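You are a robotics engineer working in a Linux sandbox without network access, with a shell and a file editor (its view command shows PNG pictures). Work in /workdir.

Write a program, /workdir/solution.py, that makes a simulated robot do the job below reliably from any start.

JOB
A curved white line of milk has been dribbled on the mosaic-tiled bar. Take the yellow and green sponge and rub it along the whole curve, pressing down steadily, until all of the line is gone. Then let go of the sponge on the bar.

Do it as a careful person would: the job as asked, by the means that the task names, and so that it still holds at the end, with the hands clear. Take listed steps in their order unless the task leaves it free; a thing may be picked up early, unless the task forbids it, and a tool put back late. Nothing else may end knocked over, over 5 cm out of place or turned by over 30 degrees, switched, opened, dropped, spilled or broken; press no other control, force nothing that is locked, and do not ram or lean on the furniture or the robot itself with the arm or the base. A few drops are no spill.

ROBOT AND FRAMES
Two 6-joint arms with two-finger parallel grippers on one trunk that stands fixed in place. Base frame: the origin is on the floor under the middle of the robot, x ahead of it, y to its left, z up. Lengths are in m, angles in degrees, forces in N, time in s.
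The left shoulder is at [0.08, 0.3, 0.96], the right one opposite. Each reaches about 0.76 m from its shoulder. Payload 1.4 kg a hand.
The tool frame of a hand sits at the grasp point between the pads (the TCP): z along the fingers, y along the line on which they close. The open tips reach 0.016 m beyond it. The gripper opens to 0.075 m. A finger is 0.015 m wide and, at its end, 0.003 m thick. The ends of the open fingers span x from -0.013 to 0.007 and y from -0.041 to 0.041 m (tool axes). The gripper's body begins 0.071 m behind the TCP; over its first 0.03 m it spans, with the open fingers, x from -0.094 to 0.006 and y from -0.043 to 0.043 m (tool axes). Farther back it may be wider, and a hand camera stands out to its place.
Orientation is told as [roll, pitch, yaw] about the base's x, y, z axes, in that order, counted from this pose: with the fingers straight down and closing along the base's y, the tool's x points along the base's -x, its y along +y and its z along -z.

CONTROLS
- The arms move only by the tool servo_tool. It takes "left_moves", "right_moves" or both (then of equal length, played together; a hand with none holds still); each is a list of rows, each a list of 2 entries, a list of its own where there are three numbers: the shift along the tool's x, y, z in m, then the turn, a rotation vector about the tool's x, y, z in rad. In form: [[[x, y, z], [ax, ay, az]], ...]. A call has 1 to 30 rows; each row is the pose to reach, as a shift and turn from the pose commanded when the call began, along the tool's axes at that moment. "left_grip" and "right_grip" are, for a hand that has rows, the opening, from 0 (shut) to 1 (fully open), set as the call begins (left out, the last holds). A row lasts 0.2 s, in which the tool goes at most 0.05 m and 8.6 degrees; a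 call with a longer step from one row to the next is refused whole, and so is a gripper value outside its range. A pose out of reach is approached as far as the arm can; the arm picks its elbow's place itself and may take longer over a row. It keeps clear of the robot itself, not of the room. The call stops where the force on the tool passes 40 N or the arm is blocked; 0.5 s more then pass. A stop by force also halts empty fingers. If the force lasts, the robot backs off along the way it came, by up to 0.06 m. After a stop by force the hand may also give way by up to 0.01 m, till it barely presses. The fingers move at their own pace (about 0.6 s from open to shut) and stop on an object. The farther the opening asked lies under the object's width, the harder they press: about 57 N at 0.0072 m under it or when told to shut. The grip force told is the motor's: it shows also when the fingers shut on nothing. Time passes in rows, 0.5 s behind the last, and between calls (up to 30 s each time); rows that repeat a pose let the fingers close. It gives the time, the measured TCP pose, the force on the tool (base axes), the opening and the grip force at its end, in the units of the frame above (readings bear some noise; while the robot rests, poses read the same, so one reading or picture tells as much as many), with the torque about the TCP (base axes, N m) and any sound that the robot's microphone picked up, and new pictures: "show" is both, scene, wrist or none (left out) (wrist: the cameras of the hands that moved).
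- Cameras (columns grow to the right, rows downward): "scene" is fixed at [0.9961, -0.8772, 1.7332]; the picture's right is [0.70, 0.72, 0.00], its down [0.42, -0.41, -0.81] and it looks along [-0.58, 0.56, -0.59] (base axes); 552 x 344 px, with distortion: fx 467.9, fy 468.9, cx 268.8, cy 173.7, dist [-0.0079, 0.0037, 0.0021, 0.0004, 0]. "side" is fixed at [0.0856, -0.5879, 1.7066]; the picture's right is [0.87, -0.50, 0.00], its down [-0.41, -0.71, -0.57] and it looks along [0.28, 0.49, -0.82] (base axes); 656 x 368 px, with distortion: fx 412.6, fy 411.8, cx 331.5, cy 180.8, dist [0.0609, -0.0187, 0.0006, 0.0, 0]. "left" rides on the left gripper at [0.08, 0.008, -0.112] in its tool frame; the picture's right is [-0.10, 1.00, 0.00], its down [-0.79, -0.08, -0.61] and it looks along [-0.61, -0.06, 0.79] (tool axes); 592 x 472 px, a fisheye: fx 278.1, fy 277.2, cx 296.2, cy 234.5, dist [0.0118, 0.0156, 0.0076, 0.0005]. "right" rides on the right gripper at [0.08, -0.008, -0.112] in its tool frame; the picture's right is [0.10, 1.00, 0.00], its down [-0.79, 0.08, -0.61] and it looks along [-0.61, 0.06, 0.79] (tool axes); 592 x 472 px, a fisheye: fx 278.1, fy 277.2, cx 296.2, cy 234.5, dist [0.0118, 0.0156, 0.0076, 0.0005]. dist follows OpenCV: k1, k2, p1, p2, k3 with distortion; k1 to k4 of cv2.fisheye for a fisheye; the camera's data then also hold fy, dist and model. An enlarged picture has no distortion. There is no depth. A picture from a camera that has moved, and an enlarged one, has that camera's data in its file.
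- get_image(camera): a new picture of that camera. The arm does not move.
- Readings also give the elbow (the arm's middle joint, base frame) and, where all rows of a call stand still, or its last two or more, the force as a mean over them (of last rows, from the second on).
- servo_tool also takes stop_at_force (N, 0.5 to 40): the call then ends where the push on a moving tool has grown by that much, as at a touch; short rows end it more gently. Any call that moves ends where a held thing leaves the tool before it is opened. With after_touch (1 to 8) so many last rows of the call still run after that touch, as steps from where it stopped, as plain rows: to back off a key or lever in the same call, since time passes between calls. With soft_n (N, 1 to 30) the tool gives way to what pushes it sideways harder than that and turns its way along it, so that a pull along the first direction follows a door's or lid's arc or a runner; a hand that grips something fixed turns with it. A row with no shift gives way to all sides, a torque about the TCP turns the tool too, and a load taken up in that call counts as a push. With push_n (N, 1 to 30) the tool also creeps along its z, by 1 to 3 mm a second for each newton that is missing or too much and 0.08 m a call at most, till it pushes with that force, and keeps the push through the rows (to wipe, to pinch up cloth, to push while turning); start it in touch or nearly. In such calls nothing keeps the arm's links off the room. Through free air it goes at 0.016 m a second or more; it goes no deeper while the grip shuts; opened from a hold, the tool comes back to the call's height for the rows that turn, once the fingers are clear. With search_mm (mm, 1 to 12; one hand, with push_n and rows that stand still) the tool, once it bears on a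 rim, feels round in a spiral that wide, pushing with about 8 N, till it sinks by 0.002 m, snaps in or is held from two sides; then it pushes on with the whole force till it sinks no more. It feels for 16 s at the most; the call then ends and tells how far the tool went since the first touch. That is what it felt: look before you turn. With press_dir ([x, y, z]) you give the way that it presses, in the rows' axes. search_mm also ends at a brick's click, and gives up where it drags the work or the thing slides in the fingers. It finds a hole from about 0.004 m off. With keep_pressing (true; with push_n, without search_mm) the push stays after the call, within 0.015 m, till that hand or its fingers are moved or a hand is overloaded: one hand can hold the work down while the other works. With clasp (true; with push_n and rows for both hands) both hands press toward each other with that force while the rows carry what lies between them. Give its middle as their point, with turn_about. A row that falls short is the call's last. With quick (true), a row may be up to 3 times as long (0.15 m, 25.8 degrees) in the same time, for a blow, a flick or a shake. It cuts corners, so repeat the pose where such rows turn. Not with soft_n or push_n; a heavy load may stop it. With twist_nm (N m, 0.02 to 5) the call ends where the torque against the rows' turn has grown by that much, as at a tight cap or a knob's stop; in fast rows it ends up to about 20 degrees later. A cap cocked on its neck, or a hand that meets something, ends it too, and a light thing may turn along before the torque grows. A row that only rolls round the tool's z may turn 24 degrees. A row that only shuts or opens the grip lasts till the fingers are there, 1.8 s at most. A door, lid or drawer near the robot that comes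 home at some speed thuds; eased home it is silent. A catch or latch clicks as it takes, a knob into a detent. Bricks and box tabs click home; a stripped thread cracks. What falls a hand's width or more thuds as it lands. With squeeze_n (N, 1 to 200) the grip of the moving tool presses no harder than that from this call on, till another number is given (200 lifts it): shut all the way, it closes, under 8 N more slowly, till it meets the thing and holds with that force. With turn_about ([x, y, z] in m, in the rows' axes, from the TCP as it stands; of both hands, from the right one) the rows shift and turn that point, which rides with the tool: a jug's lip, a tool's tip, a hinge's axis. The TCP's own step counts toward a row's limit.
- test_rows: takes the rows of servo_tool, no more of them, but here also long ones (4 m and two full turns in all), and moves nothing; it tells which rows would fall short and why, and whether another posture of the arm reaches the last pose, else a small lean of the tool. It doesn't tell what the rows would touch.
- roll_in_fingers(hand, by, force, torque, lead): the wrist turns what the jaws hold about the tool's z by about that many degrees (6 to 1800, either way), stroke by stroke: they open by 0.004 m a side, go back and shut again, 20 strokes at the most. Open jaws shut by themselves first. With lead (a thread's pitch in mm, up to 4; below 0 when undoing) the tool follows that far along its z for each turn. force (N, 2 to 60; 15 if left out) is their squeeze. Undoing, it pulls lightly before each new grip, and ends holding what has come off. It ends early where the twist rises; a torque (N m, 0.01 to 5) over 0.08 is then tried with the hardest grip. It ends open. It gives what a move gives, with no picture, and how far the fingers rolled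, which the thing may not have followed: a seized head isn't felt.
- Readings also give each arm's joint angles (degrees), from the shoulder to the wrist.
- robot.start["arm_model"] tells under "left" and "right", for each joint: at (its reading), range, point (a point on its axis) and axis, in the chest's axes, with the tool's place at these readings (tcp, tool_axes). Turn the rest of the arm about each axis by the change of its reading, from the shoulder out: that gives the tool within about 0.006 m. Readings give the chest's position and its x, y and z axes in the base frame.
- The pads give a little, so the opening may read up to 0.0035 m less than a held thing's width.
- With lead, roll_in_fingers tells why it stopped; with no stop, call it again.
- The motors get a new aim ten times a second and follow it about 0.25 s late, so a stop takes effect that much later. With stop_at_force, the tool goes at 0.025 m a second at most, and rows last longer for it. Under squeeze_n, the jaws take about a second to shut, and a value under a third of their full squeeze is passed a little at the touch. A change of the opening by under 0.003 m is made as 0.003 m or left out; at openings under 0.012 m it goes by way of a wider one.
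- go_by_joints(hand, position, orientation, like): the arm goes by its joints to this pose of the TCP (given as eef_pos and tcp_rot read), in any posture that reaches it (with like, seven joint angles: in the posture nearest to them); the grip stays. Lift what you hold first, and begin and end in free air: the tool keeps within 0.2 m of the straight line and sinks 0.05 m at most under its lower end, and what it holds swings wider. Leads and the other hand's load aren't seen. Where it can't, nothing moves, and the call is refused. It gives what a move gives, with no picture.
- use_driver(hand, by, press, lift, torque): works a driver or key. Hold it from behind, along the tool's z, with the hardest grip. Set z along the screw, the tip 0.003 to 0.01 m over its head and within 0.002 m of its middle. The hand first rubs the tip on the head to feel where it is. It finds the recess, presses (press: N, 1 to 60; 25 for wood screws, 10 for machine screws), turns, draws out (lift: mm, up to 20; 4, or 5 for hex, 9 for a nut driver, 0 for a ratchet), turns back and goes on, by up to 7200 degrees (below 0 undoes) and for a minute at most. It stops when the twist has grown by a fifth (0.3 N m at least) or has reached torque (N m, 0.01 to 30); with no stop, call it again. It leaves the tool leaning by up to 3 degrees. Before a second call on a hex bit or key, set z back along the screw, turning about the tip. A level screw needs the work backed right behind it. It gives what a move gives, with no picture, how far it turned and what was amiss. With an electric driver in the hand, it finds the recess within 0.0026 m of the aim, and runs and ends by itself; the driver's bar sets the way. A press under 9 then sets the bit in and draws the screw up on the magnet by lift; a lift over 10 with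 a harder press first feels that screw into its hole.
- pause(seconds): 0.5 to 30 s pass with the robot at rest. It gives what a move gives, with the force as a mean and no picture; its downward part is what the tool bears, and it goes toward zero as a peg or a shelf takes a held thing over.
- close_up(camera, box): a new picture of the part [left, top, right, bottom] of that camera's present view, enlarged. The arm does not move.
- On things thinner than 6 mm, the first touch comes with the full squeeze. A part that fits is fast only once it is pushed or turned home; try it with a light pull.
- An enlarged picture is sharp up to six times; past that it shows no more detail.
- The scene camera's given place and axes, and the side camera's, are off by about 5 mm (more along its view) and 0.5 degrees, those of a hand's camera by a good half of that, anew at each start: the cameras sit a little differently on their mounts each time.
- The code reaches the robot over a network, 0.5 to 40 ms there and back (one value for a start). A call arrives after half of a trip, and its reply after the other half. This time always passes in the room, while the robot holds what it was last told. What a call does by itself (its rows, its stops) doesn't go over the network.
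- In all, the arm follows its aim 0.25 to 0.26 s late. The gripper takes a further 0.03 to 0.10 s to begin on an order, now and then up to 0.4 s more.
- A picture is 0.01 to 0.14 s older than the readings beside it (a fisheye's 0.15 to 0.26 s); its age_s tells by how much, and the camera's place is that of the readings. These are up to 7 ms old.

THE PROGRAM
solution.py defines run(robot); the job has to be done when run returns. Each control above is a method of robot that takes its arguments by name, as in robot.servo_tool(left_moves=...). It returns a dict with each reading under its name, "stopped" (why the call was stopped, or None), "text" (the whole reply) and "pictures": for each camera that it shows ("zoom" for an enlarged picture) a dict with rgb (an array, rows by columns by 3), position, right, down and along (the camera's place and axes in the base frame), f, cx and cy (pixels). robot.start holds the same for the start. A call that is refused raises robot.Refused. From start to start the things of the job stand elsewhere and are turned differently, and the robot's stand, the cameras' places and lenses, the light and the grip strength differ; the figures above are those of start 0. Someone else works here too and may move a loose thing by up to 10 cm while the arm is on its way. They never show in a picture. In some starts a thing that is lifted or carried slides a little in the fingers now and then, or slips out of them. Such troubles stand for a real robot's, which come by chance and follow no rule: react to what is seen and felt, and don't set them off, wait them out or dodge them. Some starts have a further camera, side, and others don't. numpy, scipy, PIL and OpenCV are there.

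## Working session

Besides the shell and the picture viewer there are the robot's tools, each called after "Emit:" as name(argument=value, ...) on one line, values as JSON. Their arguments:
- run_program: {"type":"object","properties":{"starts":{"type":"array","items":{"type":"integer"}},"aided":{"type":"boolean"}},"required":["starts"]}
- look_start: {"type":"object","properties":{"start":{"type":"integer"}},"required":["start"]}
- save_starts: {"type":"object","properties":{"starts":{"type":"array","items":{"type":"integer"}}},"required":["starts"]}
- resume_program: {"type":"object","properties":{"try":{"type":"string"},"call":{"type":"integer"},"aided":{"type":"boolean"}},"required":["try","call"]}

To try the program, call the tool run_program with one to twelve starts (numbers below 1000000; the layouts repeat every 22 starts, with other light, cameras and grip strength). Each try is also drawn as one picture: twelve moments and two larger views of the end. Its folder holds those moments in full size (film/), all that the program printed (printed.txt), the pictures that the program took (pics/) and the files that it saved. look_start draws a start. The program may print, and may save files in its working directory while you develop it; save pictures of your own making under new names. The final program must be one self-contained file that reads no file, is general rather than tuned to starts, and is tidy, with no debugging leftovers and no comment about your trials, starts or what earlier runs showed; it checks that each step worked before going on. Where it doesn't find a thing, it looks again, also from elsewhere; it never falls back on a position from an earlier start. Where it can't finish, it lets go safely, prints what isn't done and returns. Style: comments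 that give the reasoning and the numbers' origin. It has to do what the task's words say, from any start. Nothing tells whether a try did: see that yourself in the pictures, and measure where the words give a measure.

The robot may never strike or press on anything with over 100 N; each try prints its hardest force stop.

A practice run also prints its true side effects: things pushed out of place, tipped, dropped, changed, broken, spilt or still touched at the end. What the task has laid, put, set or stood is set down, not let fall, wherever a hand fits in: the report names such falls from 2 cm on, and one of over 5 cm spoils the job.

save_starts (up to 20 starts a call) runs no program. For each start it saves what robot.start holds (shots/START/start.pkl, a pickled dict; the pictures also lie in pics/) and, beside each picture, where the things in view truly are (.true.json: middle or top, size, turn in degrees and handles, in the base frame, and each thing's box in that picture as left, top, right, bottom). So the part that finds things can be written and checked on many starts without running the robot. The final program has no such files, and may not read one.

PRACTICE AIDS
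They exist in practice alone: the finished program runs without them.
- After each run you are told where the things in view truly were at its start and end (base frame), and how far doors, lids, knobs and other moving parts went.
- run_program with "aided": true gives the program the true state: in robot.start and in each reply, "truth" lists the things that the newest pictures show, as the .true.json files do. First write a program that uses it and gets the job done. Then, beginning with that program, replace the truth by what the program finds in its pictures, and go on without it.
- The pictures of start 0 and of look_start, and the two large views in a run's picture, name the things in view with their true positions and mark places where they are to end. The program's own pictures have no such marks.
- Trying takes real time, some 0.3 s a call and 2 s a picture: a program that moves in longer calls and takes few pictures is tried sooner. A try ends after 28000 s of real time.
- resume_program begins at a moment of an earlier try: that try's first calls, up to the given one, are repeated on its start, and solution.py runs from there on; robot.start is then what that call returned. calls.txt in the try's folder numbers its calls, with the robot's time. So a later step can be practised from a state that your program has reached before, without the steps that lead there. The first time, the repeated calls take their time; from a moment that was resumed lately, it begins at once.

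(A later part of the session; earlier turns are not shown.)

```bash
cd /workdir && sed -n 800,1110p solution.py
```

```text
            self.in_reach(*hand_pose(point, GRIP_Z, yaw, lean)) for point in line)), LEANS[-1])

    def plan_grip(self, top, yaw, least_lean):
        """(yaw, lean) of a grip across the sponge's short side with the fingers closing
        level, or None. The lean is kept for wiping, so the sponge stays flat."""
        away = bearing(self.wiper.side, top)
        way = away + skew(yaw - away)
        return next(((way, lean) for lean in LEANS[LEANS >= least_lean]
                     if self.in_reach(*hand_pose(top, GRIP_Z, way, lean), spare=0.01)), None)

    def settle_over(self, sponge, aim):
        """Hover over the pose aim(top, yaw) and correct by sight until the sponge lies as
        expected; it may have been moved meanwhile. Returns (the sponge as last seen or
        None, the pose or None). The descent is thus measured from the hand itself."""
        arm, pose = self.wiper, aim(*sponge)
        for attempt in range(5):
            hover = backed_off(*pose)
            near = attempt and np.linalg.norm(hover[0] - arm.pose[0]) < 0.02
            (arm.nudge if near else arm.move)(*hover)
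            expected, sponge = sponge, find_sponge(arm.look(), sponge[0], 0.2, by_size=True)
            if sponge is None:
                break
            pose = aim(*sponge)
            miss = pose[1].T @ (backed_off(*pose)[0] - arm.pose[0])
            twist = Rotation.from_matrix(pose[1].T @ arm.pose[1]).magnitude()
            # The jaws clear the sponge by 0.0075 m a side; the descent mends the rest.
            if abs(miss[1]) < 0.004 and np.linalg.norm(miss) < 0.012 and twist < 0.06:
                return sponge, pose
            if np.linalg.norm(sponge[0] - expected[0]) > 0.04 or not self.in_reach(*pose):
                break
        return sponge, None

    def slide_sponge(self, sponge, least_lean):
        """Far out, the wrist can only grip a sponge that points at the robot. So two
        fingertips are pressed into its top to turn it that way and, if need be, to draw
        it closer. They sit just beyond its middle: much nearer, friction rolls it over."""
        arm = self.wiper
        away = bearing(arm.side, sponge[0])
        crosswise = skew(sponge[1] - away)

        def tips(top):
            return top + 0.004 * heading(away) - 0.003 * UP

        # The hand swings evenly about its bearing, where it reaches farthest.
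        plans = [(twist, lean) for twist in crosswise * np.array([0.9, 0.6, 0.3, 0]) for lean in LEANS]
        twist, lean = next(((twist, lean) for twist, lean in plans if self.in_reach(
            *tip_pose(tips(sponge[0]), away + twist / 2, lean), spare=0.01)), (0, LEANS[-1]))
        sponge, pose = self.settle_over(sponge, lambda top, _: tip_pose(tips(top), away + twist / 2, lean))
        if pose is not None:
            (top, yaw), inward = sponge, -heading(away)
            needed = next((way for way in np.arange(0, 0.15, 0.01)
                           if self.plan_grip(top + (way - 0.01) * inward, yaw - twist, least_lean)), 0.15)
            # The bar surely reaches as near as the mat or the milk that lie on it.
            near_edge = (self.rough if self.mat is None else self.mat)[..., 0].min()
            way = np.clip((top[0] - near_edge - SPONGE[0] / 2) / -inward[0], 0, needed)
            arm.set_grip(0.45)
            arm.nudge(*backed_off(*pose, 0.012))
            arm.nudge(*pose)
            # The hand rests a little off its command, and will keep doing so.
            offset = arm.command[0] - arm.read[0]
            for share, pull in ((0.5, 0), (-0.5, 0), (-0.5, way)):
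                position, axes = tip_pose(tips(top) + pull * inward + offset, away + share * twist, lean)
                arm.move(position, axes, 0.04, SLIDE_FORCE * (UP - FRICTION * np.sign(pull) * inward))
            arm.move(position, axes, speed=0.05)
            arm.move(*backed_off(position, axes), speed=0.05)
            arm.set_grip(1)
            sponge = find_sponge(arm.look(), top + way * inward, 0.2, by_size=True)
        return sponge

    def straddle(self, position, axes):
        """Lower the open fingers beside the sponge until they feel the bar, then raise
        them to gripping height. False if they land on the sponge instead."""
        arm = self.wiper
        # A tip that comes down on the rim flips the sponge, so the hand is centred first.
        for _ in range(5):
            arm.nudge(*backed_off(position, axes, 0.03))
            if abs((arm.pose[0] - position) @ axes[:, 1]) < 0.001:
                break
        arm.nudge(position, axes)
        # The picture gives the height to about 0.008 m; another 0.01 m makes a light touch.
        (free, level), height = arm.command, arm.read[0][2]
        arm.follow([(free - (TIP_GAP + 0.018) * UP, level)], 0.04)
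        arm.settle()
        # On the foam they would stop 0.025 m higher than on the bar.
        if arm.pose[0][2] > position[2] - TIP_GAP + 0.013:
            arm.move(*backed_off(position, axes), speed=0.05)
            return False
        arm.rise = BAR_Z + TIP_DROP - arm.read[0][2]
        # From where the hand hung free, and then by what the joints' friction has held back.
        goal = free + (arm.read[0][2] + TIP_GAP - height) * UP
        for _ in range(4):
            arm.follow([(goal, level)], 0.04)
            arm.settle()
            if abs(GRIP_Z - arm.pose[0][2]) < 0.002:
                break
            goal = goal + 0.8 * (GRIP_Z - arm.pose[0][2]) * UP
        return True

    def holds_sponge(self):
        """Under SQUEEZE the foam gives to about 0.04 m; its rim alone, to under 0.01 m."""
        return self.lean is not None and 0.02 < self.wiper.width < 0.055

    def take_sponge(self, sponge, least_lean):
        """Grip and lift the sponge, first turning it if the wrist cannot get round it."""
        arm = self.wiper
        for _ in range(8):
            sponge = sponge or self.search_sponge()
            grip = self.plan_grip(*sponge, least_lean)
            if grip is None:
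                sponge = self.slide_sponge(sponge, least_lean)
                continue
            way, lean = grip
            sponge, pose = self.settle_over(
                sponge, lambda top, yaw: hand_pose(top, top[2] + GRIP_Z - SPONGE_TOP, way + skew(yaw - way), lean))
            if pose is None or not self.straddle(*pose):
                continue
            arm.set_grip(0, squeeze_n=SQUEEZE)
            self.lean, self.grip_height = lean, arm.pose[0][2] - BAR_Z
            self.rest = self.rest or (self.resting_place(sponge[0][:2]), way)
            arm.move(arm.pose[0] + CARRY * UP, pose[1], speed=0.05)
            if self.holds_sponge():
                return
            self.let_go()
            sponge = None
        raise Unfinished("the sponge could not be gripped")

    def resting_place(self, found):
        """Only where the sponge lay, and from there to the milk, is the bar sure to be. The
        first may be its very edge, so the sponge goes up to 0.04 m further in, short of the mat."""
        inward = self.rough.mean(axis=0) - found
        places = found + np.outer([0.04, 0.03, 0.02, 0.01], inward / np.linalg.norm(inward))
        clear = np.linalg.norm(SPONGE) / 2
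        return next((place for place in places
                     if self.mat is None or depth_inside(self.mat, place) < -clear), found)

    def carry_to(self, middle, yaw):
        self.wiper.move(*hand_pose(middle, MAT_Z + self.grip_height + CARRY, yaw, self.lean), speed=0.1)
        return self.holds_sponge()

    def let_go(self):
        """Open the fingers and draw them back, out of the sponge's sides."""
        arm = self.wiper
        arm.set_grip(1)
        self.lean = None
        arm.move(*backed_off(*arm.pose), speed=0.05)

    def put_down(self):
        """Set the sponge on the tiles and only then open the fingers. One that has all
        but slid out already hangs down to the bar, and is released on the spot."""
        arm, (middle, yaw) = self.wiper, self.rest
        if not self.in_reach(*hand_pose(middle, GRIP_Z, yaw, self.lean)):
            yaw = bearing(arm.side, middle)
        if self.holds_sponge() and self.carry_to(middle, yaw):
            # 0.004 m too deep, which the foam takes up, leaves no gap for it to fall.
            down = hand_pose(middle, BAR_Z + self.grip_height - 0.004, yaw, self.lean)
            arm.move(*down, speed=0.04)
            arm.nudge(*down)
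        self.let_go()

    # ------------------------------------------------------------ the mat

    def pin_pose(self, milk, mat):
        """Where the free hand's open fingertips hold the mat best. In line with the strokes,
        their drag cannot turn it; 0.17 m away, the two hands clear each other."""
        side, line = self.holder.side, centre_line(milk)
        chord = (line[-1] - line[0]) / np.linalg.norm(line[-1] - line[0])
        spots = line.mean(axis=0) + np.mgrid[-0.3:0.31:0.01, -0.3:0.31:0.01].reshape(2, -1).T
        gap = np.linalg.norm(spots[:, None] - line, axis=2).min(axis=1)
        lever = np.abs((spots - line.mean(axis=0)) @ [-chord[1], chord[0]])
        own_side = (spots[:, 1] - line[:, 1].mean()) * self.holder.outward > 0
        order = np.argsort(lever + 0.3 * gap + 5 * np.maximum(0.17 - gap, 0))
        for spot in spots[order][(own_side & (gap > 0.13))[order]]:
            if depth_inside(mat, spot) > 0.045:      # room for both fingertips
                for lean in np.radians([10, 20, 30]):
                    touch, axes = at(spot, MAT_Z + TIP_DROP), attitude(bearing(side, spot), lean)
                    if self.holder.can_reach(touch, axes) and self.holder.can_reach(touch + HOVER * UP, axes):
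                        return touch, axes
        raise Unfinished("there is no place to hold the placemat")

    def pin_mat(self, milk, mat):
        """Hold the mat down: loose, it slides with the sponge and shakes the milk apart."""
        touch, axes = self.pinned = self.pin_pose(milk, mat)
        self.holder.move(touch + HOVER * UP, axes)
        self.holder.move(touch, axes, speed=0.04)
        self.press_mat()

    def press_mat(self):
        """Press the fingertips on the mat until the readings show the force."""
        arm = self.holder
        for _ in range(4):
            touch, axes = self.pinned
            arm.move(touch, axes, 0.04, PIN_FORCE * UP)
            arm.settle()
            # A mat lower than thought takes that much from the spring's travel.
            miss = arm.pose[0][2] - touch[2]
            if abs(miss) < 0.003 and arm.force[2] > 0.6 * PIN_FORCE:
                return
            self.pinned = touch + np.clip(miss - 0.002, -0.015, 0.005) * UP, axes
        if arm.force[2] < 0.3 * PIN_FORCE:
            raise Unfinished("the placemat could not be held down")

    def keep_mat_pinned(self):
        """A stop of the wiping arm takes the pressure off the holding arm as well."""
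        if self.pinned and self.holder.force[2] < 0.5 * PIN_FORCE:
            self.press_mat()

    def unpin_mat(self):
        if self.pinned:
            (position, axes), self.pinned = self.pinned, None
            self.holder.move(position, axes, speed=0.05)
            self.holder.move(position + HOVER * UP, axes, speed=0.05)

    # ------------------------------------------------------------ wiping

    def rub(self, line):
        """Stroke to and fro along the line without lifting, until done or the sponge is lost.
        The soft arm is the spring: its command lies 0.03 to 0.06 m below the mat, so the
        force hardly changes with the few mm by which the height is uncertain."""
        arm = self.wiper
        yaw = bearing(arm.side, line.mean(axis=0))
        tangent = np.gradient(ndimage.gaussian_filter1d(line, 2, axis=0, mode="nearest"), axis=0)
        tangent /= np.linalg.norm(tangent, axis=1, keepdims=True)

        def pose(point):
            # Pressed, the foam gives about 0.005 m.
            return hand_pose(point, MAT_Z + self.grip_height - 0.005, yaw, self.lean)

        def pressing(point, way=np.zeros(2)):
            return arm.command_for(*pose(point), RUB_FORCE * at(-FRICTION * way, 1), self.grip_height)

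        if not self.carry_to(line[0], yaw):
            return
        self.keep_mat_pinned()
        arm.follow([arm.command_for(*pose(line[0])), pressing(line[0])], 0.04)
        # What the model of the give misses differs with the way of the stroke, so each way
        # learns a correction of its own from the readings, twice a stroke.
        trims, stops = np.zeros((2, 2)), 0
        for stroke, half in np.ndindex(len(LANES), 2):
            way, trim = (-1) ** stroke, trims[stroke % 2]
            points = line + LANES[stroke] * tangent[:, ::-1] * [-1, 1]
            part = np.array_split(np.arange(len(line))[::way], 2)[half]
            self.keep_mat_pinned()
            done = arm.follow([pressing(points[i] + trim, way * tangent[i]) for i in part], 0.045)
            miss = arm.command_for(*pose(points[part[-1]]))[0] - arm.read[0]
            if done:
                trim += 0.6 * np.clip(miss[:2], -0.015, 0.015)
            # Far out the arm trails its command so much that it may once pass for blocked.
            stops += not done
            if stops > 2 or not self.holds_sponge():
                break
        # The drag is eased off before the weight, or the sponge would flick as it comes free.
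        here = (arm.pose[0] - pose((0, 0))[0])[:2]
        arm.follow(([pressing(here)] if done else []) + [arm.command_for(*pose(here))], 0.05)
        self.carry_to(here, yaw)

    def secure_milk(self):
        """Pin the mat and return the milk as the wiper sees it."""
        for _ in range(3):
            before, mat = self.see_milk(self.holder)
            if mat is None:
                self.holder.park()
            else:
                self.pin_mat(before, mat)
            milk, self.mat = self.see_milk(self.wiper)
            # The two arms disagree by up to 0.025 m; more means that the mat was moved.
            if np.linalg.norm(milk.mean(axis=0) - before.mean(axis=0)) < 0.045:
                return milk
            self.stand_back()
        raise Unfinished("the milk could not be located")

    def work(self):
        """Wipe, put the sponge down and look, until no milk is left."""
        sponge = self.survey()
        milk = left = self.secure_milk()
        for _ in range(5):
            line = centre_line(left)
            # Start, and so also end, at the end far from the holding hand.
            if (line[0, 1] - line[-1, 1]) * self.holder.outward > 0:
                line = line[::-1]
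            self.take_sponge(sponge, self.wiping_lean(line))
            self.rub(line)
            self.put_down()
            sponge = find_sponge(self.wiper.look(), self.wiper.pose[0], 0.2, by_size=True)
            sponge = sponge or self.search_sponge()
            if np.linalg.norm(sponge[0][:2] - self.rest[0]) > 0.05:
                continue         # lost on the way, where it may hide milk: start over
            left = milk_left(self.wiper.look_at(milk.mean(axis=0)), milk)
            if left is None:
                return
        raise Unfinished("some milk may be left")

    def stand_back(self):
        """Free both hands and raise them clear of the bar."""
        if self.lean is not None:
            self.put_down()
        self.unpin_mat()
        for arm in self.arms:
            arm.park()


def run(robot):
    job = Job(robot)
    for step, purpose in ((job.work, "wiping up the milk"), (job.stand_back, "letting go and standing back")):
        try:
            step()
        except (Unfinished, robot.Refused) as trouble:
            print(f"Not done: {purpose} ({trouble})")
```

Emit:
run_program(starts=[220,221,222,223,224,225,226,227,228,229,230])

```text
start 220: the program ran to its end; ended at 141 s after 80 calls; force stops 0; side effects: none; picture: runs/034_start220/film.png
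truly, at the start (base frame, m): sponge middle [0.49, -0.244, 0.929]; placemat middle [0.495, 0.107, 0.914], turned -90.0 degrees; mug middle [0.129, 0.607, 0.961], turned -130.0 degrees
truly, at the end (base frame, m): sponge middle [0.489, -0.212, 0.929]; placemat middle [0.495, 0.109, 0.914], turned -90.0 degrees

start 221: the program ran to its end; ended at 147 s after 81 calls; force stops 0; side effects: none; picture: runs/034_start221/film.png
truly, at the start (base frame, m): sponge middle [0.627, -0.196, 0.929]; placemat middle [0.645, 0.157, 0.914], turned -90.0 degrees; mug middle [0.279, 0.657, 0.961], turned -130.0 degrees
truly, at the end (base frame, m): sponge middle [0.619, -0.166, 0.929]; placemat middle [0.645, 0.159, 0.914], turned -90.0 degrees; mug middle [0.279, 0.657, 0.961], turned -130.0 degrees

start 222: the program ran to its end; ended at 131 s after 71 calls; force stops 0; side effects: none; picture: runs/034_start222/film.png
truly, at the start (base frame, m): sponge middle [0.594, -0.261, 0.929]; mug middle [0.129, 0.657, 0.961], turned -130.0 degrees; coffee bean jar middle [0.22, 0.79, 0.973], turned -90.0 degrees; ground coffee glass middle [0.36, 0.82, 0.951], turned -90.0 degrees; placemat middle [0.495, 0.157, 0.914], turned -90.0 degrees
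truly, at the end (base frame, m): sponge middle [0.576, -0.225, 0.929]; placemat middle [0.495, 0.159, 0.914], turned -90.0 degrees

start 223: the program ran to its end; ended at 124 s after 67 calls; force stops 0; side effects: none; picture: runs/034_start223/film.png
truly, at the start (base frame, m): sponge middle [0.451, -0.287, 0.929]; mug middle [0.129, 0.557, 0.961], turned -130.0 degrees; placemat middle [0.495, 0.057, 0.914], turned -90.0 degrees; coffee bean jar middle [0.22, 0.69, 0.973], turned -90.0 degrees; ground coffee glass middle [0.36, 0.72, 0.951], turned -90.0 degrees
truly, at the end (base frame, m): sponge middle [0.45, -0.247, 0.929]; placemat middle [0.494, 0.06, 0.914], turned -90.0 degrees; mug middle [0.129, 0.557, 0.961], turned -130.0 degrees; coffee bean jar middle [0.22, 0.69, 0.973], turned -90.0 degrees

start 224: the program ran to its end; ended at 124 s after 64 calls; force stops 0; side effects: none; picture: runs/034_start224/film.png
truly, at the start (base frame, m): sponge middle [0.553, -0.332, 0.929]; placemat middle [0.545, 0.107, 0.914], turned -90.0 degrees; coffee bean jar middle [0.27, 0.74, 0.973], turned -90.0 degrees
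truly, at the end (base frame, m): sponge middle [0.546, -0.295, 0.929]; placemat middle [0.545, 0.109, 0.914], turned -90.0 degrees; mug middle [0.179, 0.607, 0.961], turned -130.0 degrees

start 225: the program ran to its end; ended at 124 s after 63 calls; force stops 0; side effects: none; picture: runs/034_start225/film.png
truly, at the start (base frame, m): sponge middle [0.571, -0.225, 0.929]; placemat middle [0.545, 0.157, 0.914], turned -90.0 degrees; mug middle [0.179, 0.657, 0.961], turned -130.0 degrees
truly, at the end (base frame, m): sponge middle [0.563, -0.188, 0.929]; placemat middle [0.544, 0.16, 0.914], turned -90.0 degrees; mug middle [0.179, 0.657, 0.961], turned -130.0 degrees

start 226: the program ran to its end; ended at 121 s after 65 calls; force stops 0; side effects: none; picture: runs/034_start226/film.png
truly, at the start (base frame, m): sponge middle [0.421, -0.213, 0.929]; mug middle [0.129, 0.557, 0.961], turned -130.0 degrees; placemat middle [0.495, 0.057, 0.914], turned -90.0 degrees; coffee bean jar middle [0.22, 0.69, 0.973], turned -90.0 degrees; ground coffee glass middle [0.36, 0.72, 0.951], turned -90.0 degrees
truly, at the end (base frame, m): sponge middle [0.423, -0.213, 0.929]; placemat middle [0.496, 0.061, 0.914], turned -90.0 degrees; mug middle [0.129, 0.557, 0.961], turned -130.0 degrees; coffee bean jar middle [0.22, 0.69, 0.973], turned -90.0 degrees

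start 227: the program ran to its end; ended at 118 s after 63 calls; force stops 0; side effects: none; picture: runs/034_start227/film.png
truly, at the start (base frame, m): sponge middle [0.434, -0.176, 0.929]; placemat middle [0.495, 0.107, 0.914], turned -90.0 degrees; mug middle [0.129, 0.607, 0.961], turned -130.0 degrees
truly, at the end (base frame, m): sponge middle [0.437, -0.175, 0.929]; placemat middle [0.495, 0.108, 0.914], turned -90.0 degrees; mug middle [0.129, 0.607, 0.961], turned -130.0 degrees

start 228: the program ran to its end; ended at 119 s after 61 calls; force stops 0; side effects: none; picture: runs/034_start228/film.png
truly, at the start (base frame, m): sponge middle [0.532, -0.261, 0.929]; placemat middle [0.495, 0.107, 0.914], turned -90.0 degrees; mug middle [0.129, 0.607, 0.961], turned -130.0 degrees
truly, at the end (base frame, m): sponge middle [0.522, -0.22, 0.929]; placemat middle [0.494, 0.108, 0.914], turned -90.0 degrees; mug middle [0.129, 0.607, 0.961], turned -130.0 degrees

start 229: the program ran to its end; ended at 154 s after 80 calls; force stops 0; side effects: none; picture: runs/034_start229/film.png
truly, at the start (base frame, m): sponge middle [0.634, -0.136, 0.929]; placemat middle [0.545, 0.257, 0.914], turned -90.0 degrees
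truly, at the end (base frame, m): sponge middle [0.613, -0.112, 0.929]; placemat middle [0.543, 0.258, 0.914], turned -90.0 degrees

start 230: the program ran to its end; ended at 137 s after 74 calls; force stops 0; side effects: none; picture: runs/034_start230/film.png
truly, at the start (base frame, m): sponge middle [0.609, -0.318, 0.929]; placemat middle [0.495, 0.107, 0.914], turned -90.0 degrees; mug middle [0.129, 0.607, 0.961], turned -130.0 degrees
truly, at the end (base frame, m): sponge middle [0.596, -0.272, 0.929]; placemat middle [0.495, 0.108, 0.914], turned -90.0 degrees; mug middle [0.129, 0.607, 0.961], turned -130.0 degrees
```

Emit:
run_program(starts=[231,232,233,234,235,236,237,238,239,240,241])

```text
start 231: the program ran to its end; ended at 136 s after 77 calls; force stops 0; side effects: none; picture: runs/035_start231/film.png
truly, at the start (base frame, m): sponge middle [0.425, -0.203, 0.929]; placemat middle [0.495, 0.107, 0.914], turned -90.0 degrees; mug middle [0.129, 0.607, 0.961], turned -130.0 degrees
truly, at the end (base frame, m): sponge middle [0.43, -0.181, 0.929]; placemat middle [0.495, 0.109, 0.914], turned -90.0 degrees

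start 232: the program ran to its end; ended at 126 s after 65 calls; force stops 0; side effects: none; picture: runs/035_start232/film.png
truly, at the start (base frame, m): sponge middle [0.584, -0.277, 0.929]; placemat middle [0.495, 0.107, 0.914], turned -90.0 degrees
truly, at the end (base frame, m): sponge middle [0.562, -0.241, 0.929]; placemat middle [0.496, 0.107, 0.914], turned -90.0 degrees

start 233: the program ran to its end; ended at 140 s after 74 calls; force stops 0; side effects: none; picture: runs/035_start233/film.png
truly, at the start (base frame, m): sponge middle [0.623, -0.32, 0.929]; mug middle [0.129, 0.557, 0.961], turned -130.0 degrees; placemat middle [0.495, 0.057, 0.914], turned -90.0 degrees; coffee bean jar middle [0.22, 0.69, 0.973], turned -90.0 degrees; ground coffee glass middle [0.36, 0.72, 0.951], turned -90.0 degrees
truly, at the end (base frame, m): sponge middle [0.602, -0.265, 0.929]; placemat middle [0.495, 0.057, 0.914], turned -90.0 degrees; mug middle [0.129, 0.557, 0.961], turned -130.0 degrees; coffee bean jar middle [0.22, 0.69, 0.973], turned -90.0 degrees

start 234: the program ran to its end; ended at 141 s after 76 calls; force stops 0; side effects: none; picture: runs/035_start234/film.png
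truly, at the start (base frame, m): sponge middle [0.56, -0.071, 0.929]; mug middle [0.129, 0.707, 0.961], turned -130.0 degrees; coffee bean jar middle [0.22, 0.84, 0.973], turned -90.0 degrees; placemat middle [0.495, 0.207, 0.914], turned -90.0 degrees; ground coffee glass middle [0.36, 0.87, 0.951], turned -90.0 degrees
truly, at the end (base frame, m): sponge middle [0.558, -0.073, 0.929]; placemat middle [0.496, 0.206, 0.914], turned -90.0 degrees

start 235: the program ran to its end; ended at 140 s after 74 calls; force stops 0; side effects: none; picture: runs/035_start235/film.png
truly, at the start (base frame, m): sponge middle [0.634, -0.322, 0.929]; mug middle [0.179, 0.557, 0.961], turned -130.0 degrees; placemat middle [0.545, 0.057, 0.914], turned -90.0 degrees; coffee bean jar middle [0.27, 0.69, 0.973], turned -90.0 degrees; ground coffee glass middle [0.41, 0.72, 0.951], turned -90.0 degrees
truly, at the end (base frame, m): sponge middle [0.614, -0.271, 0.929]; mug middle [0.179, 0.557, 0.961], turned -130.0 degrees; placemat middle [0.545, 0.06, 0.914], turned -90.0 degrees; coffee bean jar middle [0.27, 0.69, 0.973], turned -90.0 degrees

start 236: the program ran to its end; ended at 143 s after 78 calls; force stops 0; side effects: none; picture: runs/035_start236/film.png
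truly, at the start (base frame, m): sponge middle [0.553, -0.024, 0.929]; placemat middle [0.545, 0.257, 0.914], turned -90.0 degrees
truly, at the end (base frame, m): sponge middle [0.562, -0.035, 0.929]; placemat middle [0.544, 0.258, 0.914], turned -90.0 degrees

start 237: the program ran to its end; ended at 138 s after 72 calls; force stops 0; side effects: none; picture: runs/035_start237/film.png
truly, at the start (base frame, m): sponge middle [0.621, -0.293, 0.929]; placemat middle [0.495, 0.107, 0.914], turned -90.0 degrees; mug middle [0.129, 0.607, 0.961], turned -130.0 degrees
truly, at the end (base frame, m): sponge middle [0.607, -0.247, 0.929]; placemat middle [0.495, 0.106, 0.914], turned -90.0 degrees; mug middle [0.129, 0.607, 0.961], turned -130.0 degrees

start 238: the program ran to its end; ended at 125 s after 67 calls; force stops 0; side effects: none; picture: runs/035_start238/film.png
truly, at the start (base frame, m): sponge middle [0.522, -0.317, 0.929]; mug middle [0.179, 0.557, 0.961], turned -130.0 degrees; placemat middle [0.545, 0.057, 0.914], turned -90.0 degrees; coffee bean jar middle [0.27, 0.69, 0.973], turned -90.0 degrees; ground coffee glass middle [0.41, 0.72, 0.951], turned -90.0 degrees
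truly, at the end (base frame, m): sponge middle [0.522, -0.277, 0.929]; mug middle [0.179, 0.557, 0.961], turned -130.0 degrees; placemat middle [0.545, 0.059, 0.914], turned -90.0 degrees; coffee bean jar middle [0.27, 0.69, 0.973], turned -90.0 degrees

start 239: the program ran to its end; ended at 119 s after 60 calls; force stops 0; side effects: none; picture: runs/035_start239/film.png
truly, at the start (base frame, m): sponge middle [0.525, -0.312, 0.929]; placemat middle [0.495, 0.107, 0.914], turned -90.0 degrees; mug middle [0.129, 0.607, 0.961], turned -130.0 degrees
truly, at the end (base frame, m): sponge middle [0.512, -0.267, 0.929]; placemat middle [0.494, 0.11, 0.914], turned -90.0 degrees; mug middle [0.129, 0.607, 0.961], turned -130.0 degrees

start 240: the program ran to its end; ended at 121 s after 62 calls; force stops 0; side effects: none; picture: runs/035_start240/film.png
truly, at the start (base frame, m): sponge middle [0.544, -0.268, 0.929]; placemat middle [0.495, 0.107, 0.914], turned -90.0 degrees; mug middle [0.129, 0.607, 0.961], turned -130.0 degrees
truly, at the end (base frame, m): sponge middle [0.532, -0.231, 0.929]; placemat middle [0.495, 0.108, 0.914], turned -90.0 degrees; mug middle [0.129, 0.607, 0.961], turned -130.0 degrees

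start 241: the program ran to its end; ended at 122 s after 62 calls; force stops 0; side effects: none; picture: runs/035_start241/film.png
truly, at the start (base frame, m): sponge middle [0.523, -0.259, 0.929]; placemat middle [0.545, 0.107, 0.914], turned -90.0 degrees; mug middle [0.179, 0.607, 0.961], turned -130.0 degrees; coffee bean jar middle [0.27, 0.74, 0.973], turned -90.0 degrees
truly, at the end (base frame, m): sponge middle [0.517, -0.221, 0.929]; placemat middle [0.545, 0.108, 0.914], turned -90.0 degrees; mug middle [0.179, 0.607, 0.961], turned -130.0 degrees
```

```bash
cd /workdir && cat chk2.py && python3 chk2.py 034 v/a.png; for d in runs/034_*; do echo -n "$d: "; cat $d/printed.txt | wc -c; done
```

```text
import sys,glob,cv2,numpy as np
runs=sorted(sum([glob.glob('runs/'+n+'_*') for n in sys.argv[1].split(',')],[]),key=lambda r:int(r.split('start')[1]))
cells=[]
for r in runs:
    right=sorted(glob.glob(r+'/pics/*_right.png')); big=cv2.imread(r+'/film.png')
    def fit(im,w,h=190): return cv2.resize(im,(w,h),interpolation=cv2.INTER_AREA)
    hand=lambda f: fit(cv2.imread(f)[20:260,140:460],250)
    row=[hand(right[2]),hand(right[-1]),fit(big[600:830,640+150:-150],280)]
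    cv2.putText(row[0],r.split('_')[1],(5,16),0,.55,(0,255,255),2); cv2.putText(row[1],'after',(5,16),0,.55,(0,255,255),2)
    cells.append(np.hstack(row))
if len(cells)%2: cells.append(cells[0]*0)
cv2.imwrite(sys.argv[2],np.vstack([np.hstack(cells[k:k+2]) for k in range(0,len(cells),2)]))
runs/034_start220: 0
runs/034_start221: 0
runs/034_start222: 0
runs/034_start223: 0
runs/034_start224: 0
runs/034_start225: 0
runs/034_start226: 0
runs/034_start227: 0
runs/034_start228: 0
runs/034_start229: 0
runs/034_start230: 0
```

```bash
cd /workdir && python3 chk2.py 035 v/b.png; for d in runs/035_*; do echo -n "$d: "; cat $d/printed.txt | wc -c; done
```

```text
runs/035_start231: 0
runs/035_start232: 0
runs/035_start233: 0
runs/035_start234: 0
runs/035_start235: 0
runs/035_start236: 0
runs/035_start237: 0
runs/035_start238: 0
runs/035_start239: 0
runs/035_start240: 0
runs/035_start241: 0
```

View /workdir/v/a.png

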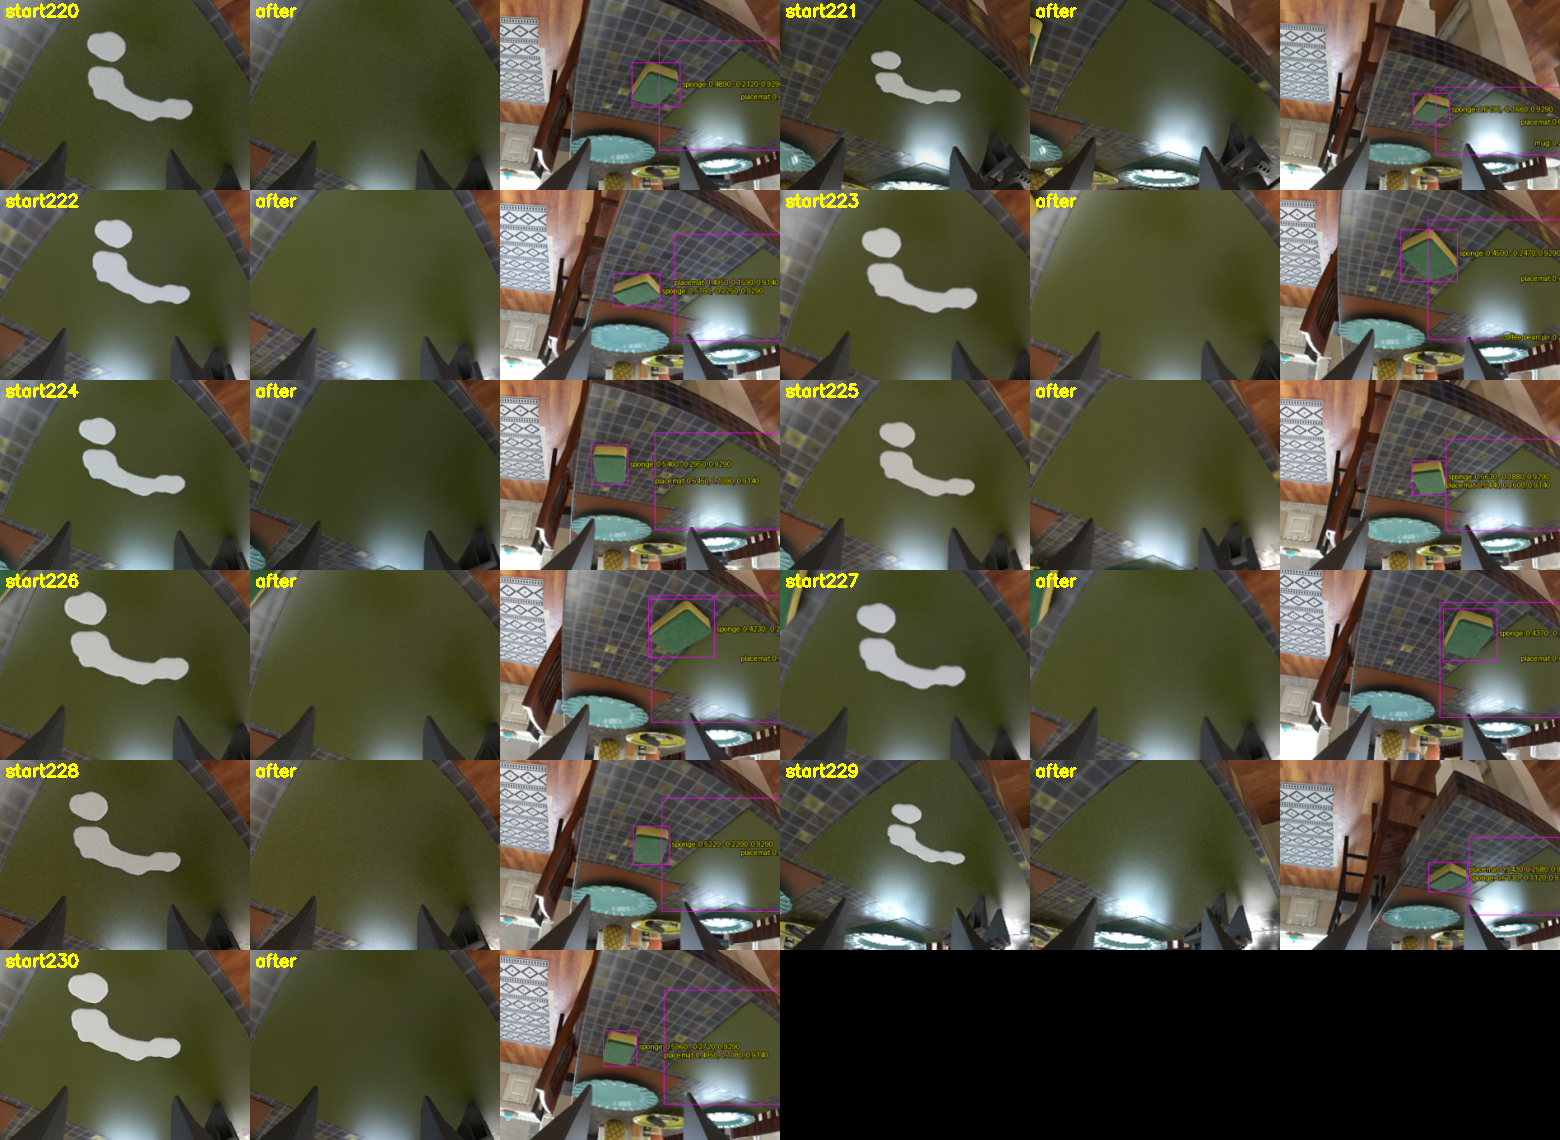

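View /workdir/v/b.png

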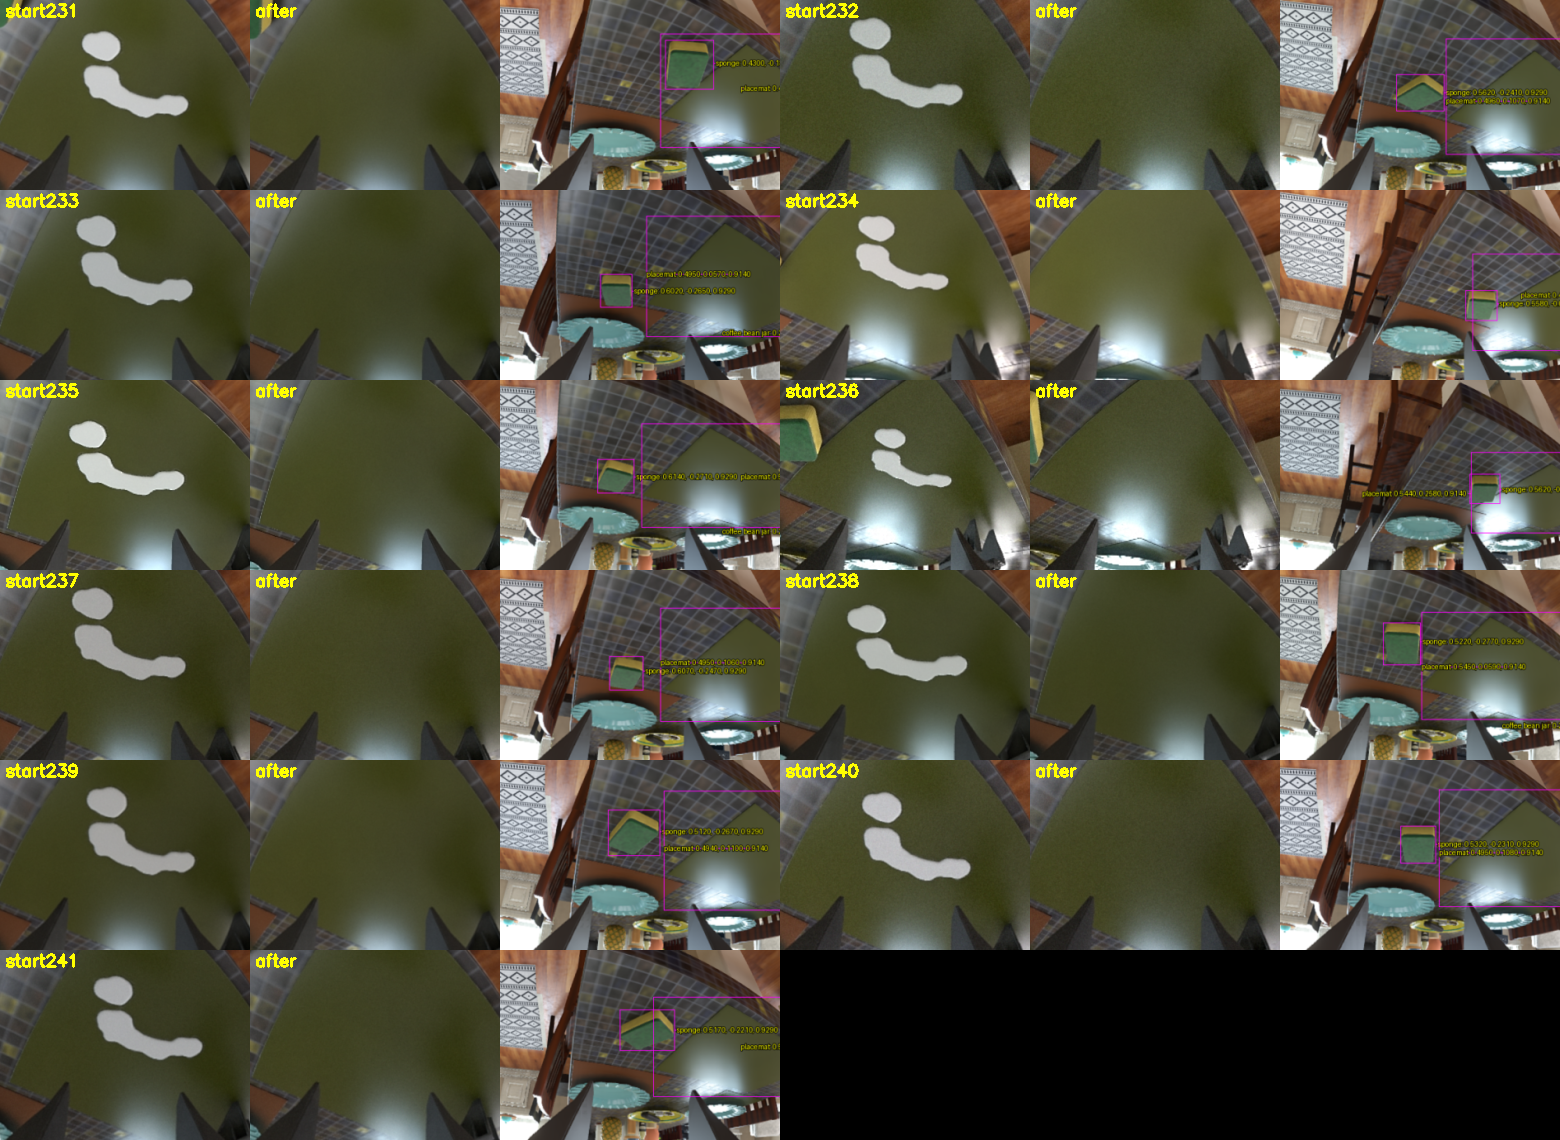

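```bash
cd /workdir && cp final_b.py solution.py && cat >> solution.py <<'EOF'


_run = run


def run(robot):
    robot.start["pictures"].pop("side", None)
    print("cameras:", sorted(robot.start["pictures"]))
    _run(robot)
EOF
python3 -c "import solution" && tail -12 solution.py
```

```text
            step()
        except (Unfinished, robot.Refused) as trouble:
            print(f"Not done: {purpose} ({trouble})")


_run = run


def run(robot):
    robot.start["pictures"].pop("side", None)
    print("cameras:", sorted(robot.start["pictures"]))
    _run(robot)
```

Emit:
run_program(starts=[243,251,256,258,255,248])

```text
start 243: the program ran to its end; ended at 20 s after 13 calls; force stops 0; side effects: none; picture: runs/036_start243/film.png
truly, at the start (base frame, m): sponge middle [0.627, -0.196, 0.929]; placemat middle [0.645, 0.157, 0.914], turned -90.0 degrees; mug middle [0.279, 0.657, 0.961], turned -130.0 degrees
truly, at the end (base frame, m): sponge middle [0.627, -0.196, 0.929]; placemat middle [0.645, 0.157, 0.914], turned -90.0 degrees; mug middle [0.279, 0.657, 0.961], turned -130.0 degrees
cameras: ['left', 'right', 'scene']
Not done: wiping up the milk (there is no place to hold the placemat)

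start 251: the program ran to its end; ended at 154 s after 83 calls; force stops 0; side effects: none; picture: runs/036_start251/film.png
truly, at the start (base frame, m): sponge middle [0.634, -0.136, 0.929]; placemat middle [0.545, 0.257, 0.914], turned -90.0 degrees
truly, at the end (base frame, m): sponge middle [0.616, -0.113, 0.929]; placemat middle [0.531, 0.252, 0.914], turned -93.0 degrees
cameras: ['left', 'right', 'scene']

start 256: the program ran to its end; ended at 142 s after 79 calls; force stops 0; side effects: none; picture: runs/036_start256/film.png
truly, at the start (base frame, m): sponge middle [0.56, -0.071, 0.929]; mug middle [0.129, 0.707, 0.961], turned -130.0 degrees; coffee bean jar middle [0.22, 0.84, 0.973], turned -90.0 degrees; placemat middle [0.495, 0.207, 0.914], turned -90.0 degrees; ground coffee glass middle [0.36, 0.87, 0.951], turned -90.0 degrees
truly, at the end (base frame, m): sponge middle [0.561, -0.07, 0.929]; placemat middle [0.496, 0.205, 0.914], turned -90.0 degrees
cameras: ['left', 'right', 'scene']

start 258: the program ran to its end; ended at 147 s after 83 calls; force stops 0; side effects: none; picture: runs/036_start258/film.png
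truly, at the start (base frame, m): sponge middle [0.553, -0.024, 0.929]; placemat middle [0.545, 0.257, 0.914], turned -90.0 degrees
truly, at the end (base frame, m): sponge middle [0.557, -0.018, 0.929]; placemat middle [0.545, 0.257, 0.914], turned -90.0 degrees
cameras: ['left', 'right', 'scene']

start 255: the program ran to its end; ended at 137 s after 75 calls; force stops 0; side effects: none; picture: runs/036_start255/film.png
truly, at the start (base frame, m): sponge middle [0.623, -0.32, 0.929]; mug middle [0.129, 0.557, 0.961], turned -130.0 degrees; placemat middle [0.495, 0.057, 0.914], turned -90.0 degrees; coffee bean jar middle [0.22, 0.69, 0.973], turned -90.0 degrees; ground coffee glass middle [0.36, 0.72, 0.951], turned -90.0 degrees
truly, at the end (base frame, m): sponge middle [0.602, -0.268, 0.929]; placemat middle [0.495, 0.057, 0.914], turned -90.0 degrees; mug middle [0.129, 0.557, 0.961], turned -130.0 degrees; coffee bean jar middle [0.22, 0.69, 0.973], turned -90.0 degrees
cameras: ['left', 'right', 'scene']

start 248: the program ran to its end; ended at 120 s after 65 calls; force stops 0; side effects: none; picture: runs/036_start248/film.png
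truly, at the start (base frame, m): sponge middle [0.421, -0.213, 0.929]; mug middle [0.129, 0.557, 0.961], turned -130.0 degrees; coffee bean jar middle [0.22, 0.69, 0.973], turned -90.0 degrees; ground coffee glass middle [0.36, 0.72, 0.951], turned -90.0 degrees; teaspoon middle [0.158, 0.78, 0.918], turned -82.0 degrees; coffee mill crank middle [0.41, 0.802, 1.038], turned to -0.0 degrees (shut 0.0, open 360.0); fluted plate middle [-0.03, 0.75, 0.929], turned -90.0 degrees
truly, at the end (base frame, m): sponge middle [0.419, -0.214, 0.929]; placemat middle [0.495, 0.06, 0.914], turned -90.0 degrees; mug middle [0.129, 0.557, 0.961], turned -130.0 degrees; coffee bean jar middle [0.22, 0.69, 0.973], turned -90.0 degrees
truly, parts that move: coffee mill crank turns from 0 (shut) to 360 (open) degrees: -0 at the start, -0 to -0 on the way, -0 at the end
cameras: ['left', 'right', 'scene']
```

```bash
cd /workdir && cp final_b.py solution.py; ls runs/036_start243/pics runs/036_start251/pics; cat runs/036_start243/calls.txt | cut -c1-220; cat build.sh final.sh; cat src/z_debug.py; ls *.py
```

```text
runs/036_start243/pics:
000_left.json
000_left.png
000_right.json
000_right.png
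000_scene.json
000_scene.png
000_side.json
000_side.png
007_right.json
007_right.png
009_left.json
009_left.png
013_left.json
013_left.png

runs/036_start251/pics:
000_left.json
000_left.png
000_right.json
000_right.png
000_scene.json
000_scene.png
000_side.json
000_side.png
007_right.json
007_right.png
009_left.json
009_left.png
013_left.json
013_left.png
024_right.json
024_right.png
028_right.json
028_right.png
031_right.json
031_right.png
045_right.json
045_right.png
049_right.json
049_right.png
095_right.json
095_right.png
098_right.json
098_right.png
1 1.5 s servo_tool
2 3.4 s servo_tool
3 4.8 s servo_tool
4 6.7 s servo_tool
5 7.8 s pause
6 7.8 s get_image
7 9.6 s pause
8 9.6 s get_image
9 14.7 s servo_tool
10 15.7 s pause
11 15.8 s get_image
12 17.4 s servo_tool
13 20.1 s servo_tool
cd /workdir; cat src/a_head.py src/b_kin.py src/c_see.py src/c_things.py src/d_arm.py src/e_job.py src/z_debug.py > solution.py; python3 -c "import solution"
cd /workdir
cat src/a_head.py src/b_kin.py src/c_see.py src/c_things.py src/d_arm.py src/e_job.py | grep -v 'debug(' > solution.py
python3 - <<'P'
import re
s=open('solution.py').read()
s=re.sub(r'\n{4,}','\n\n\n',s).rstrip()+'\n'
open('solution.py','w').write(s)
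P
python3 -c "import solution"; python3 -m pyflakes solution.py 2>&1 | head; awk 'length>120{print FILENAME": "FNR": "length}' solution.py; wc -l solution.py


import pickle
_LOG=[]
def debug(tag,*a,view=None,raw=False):
    _LOG.append((tag,a,None if view is None else dict(view.__dict__)))
    if not raw:
        with np.printoptions(precision=4,suppress=True,linewidth=200), open('debug.txt','a') as f:
            print(len(_LOG)-1,tag,*[np.round(x,4) if isinstance(x,float) else x for x in a],file=f)
_run=run
def run(robot):
    try: _run(robot)
    finally:
        for c in ('scene','side'):
            if c in robot.start.get('pictures',{}):
                try:
                    v=Camera(robot,c).view(); debug('end '+c,view=v)
                except Exception as e: print(e)
        pickle.dump(_LOG,open('log.pkl','wb'))
chk.py
chk2.py
dump.py
e1.py
e2.py
e3.py
e4.py
e5.py
e6.py
ed.py
ends.py
final_a.py
final_b.py
geo.py
kin.py
lib.py
lib2.py
man.py
off.py
sheet.py
solution.py
sumr.py
t1.py
t10.py
t11.py
t12.py
t13.py
t14.py
t15.py
t16.py
t17.py
t18.py
t19.py
t2.py
t20.py
t21.py
t22.py
t23.py
t24.py
t25.py
t26.py
t27.py
t28.py
t29.py
t3.py
t30.py
t31.py
t32.py
t33.py
t34.py
t4.py
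t5.py
t6.py
t7.py
t8.py
t9.py
tile.py
x1.py
x2.py
x3.py
x4.py
x5.py
x6.py
```

```bash
cd /workdir && python3 -c "
import cv2,glob,numpy as np
rows=[]
for s in (243,251):
    f=sorted(glob.glob(f'runs/036_start{s}/pics/*.png'))
    print(f[:10])
    ims=[cv2.resize(cv2.imread(x),(400,320)) for x in f if 'side' not in x][:8]
    while len(ims)<8: ims.append(ims[0]*0)
    rows+= [np.hstack(ims[:4]),np.hstack(ims[4:])]
cv2.imwrite('v/a.png',np.vstack(rows))
"
```

```text
['runs/036_start243/pics/000_left.png', 'runs/036_start243/pics/000_right.png', 'runs/036_start243/pics/000_scene.png', 'runs/036_start243/pics/000_side.png', 'runs/036_start243/pics/007_right.png', 'runs/036_start243/pics/009_left.png', 'runs/036_start243/pics/013_left.png']
['runs/036_start251/pics/000_left.png', 'runs/036_start251/pics/000_right.png', 'runs/036_start251/pics/000_scene.png', 'runs/036_start251/pics/000_side.png', 'runs/036_start251/pics/007_right.png', 'runs/036_start251/pics/009_left.png', 'runs/036_start251/pics/013_left.png', 'runs/036_start251/pics/024_right.png', 'runs/036_start251/pics/028_right.png', 'runs/036_start251/pics/031_right.png']
```

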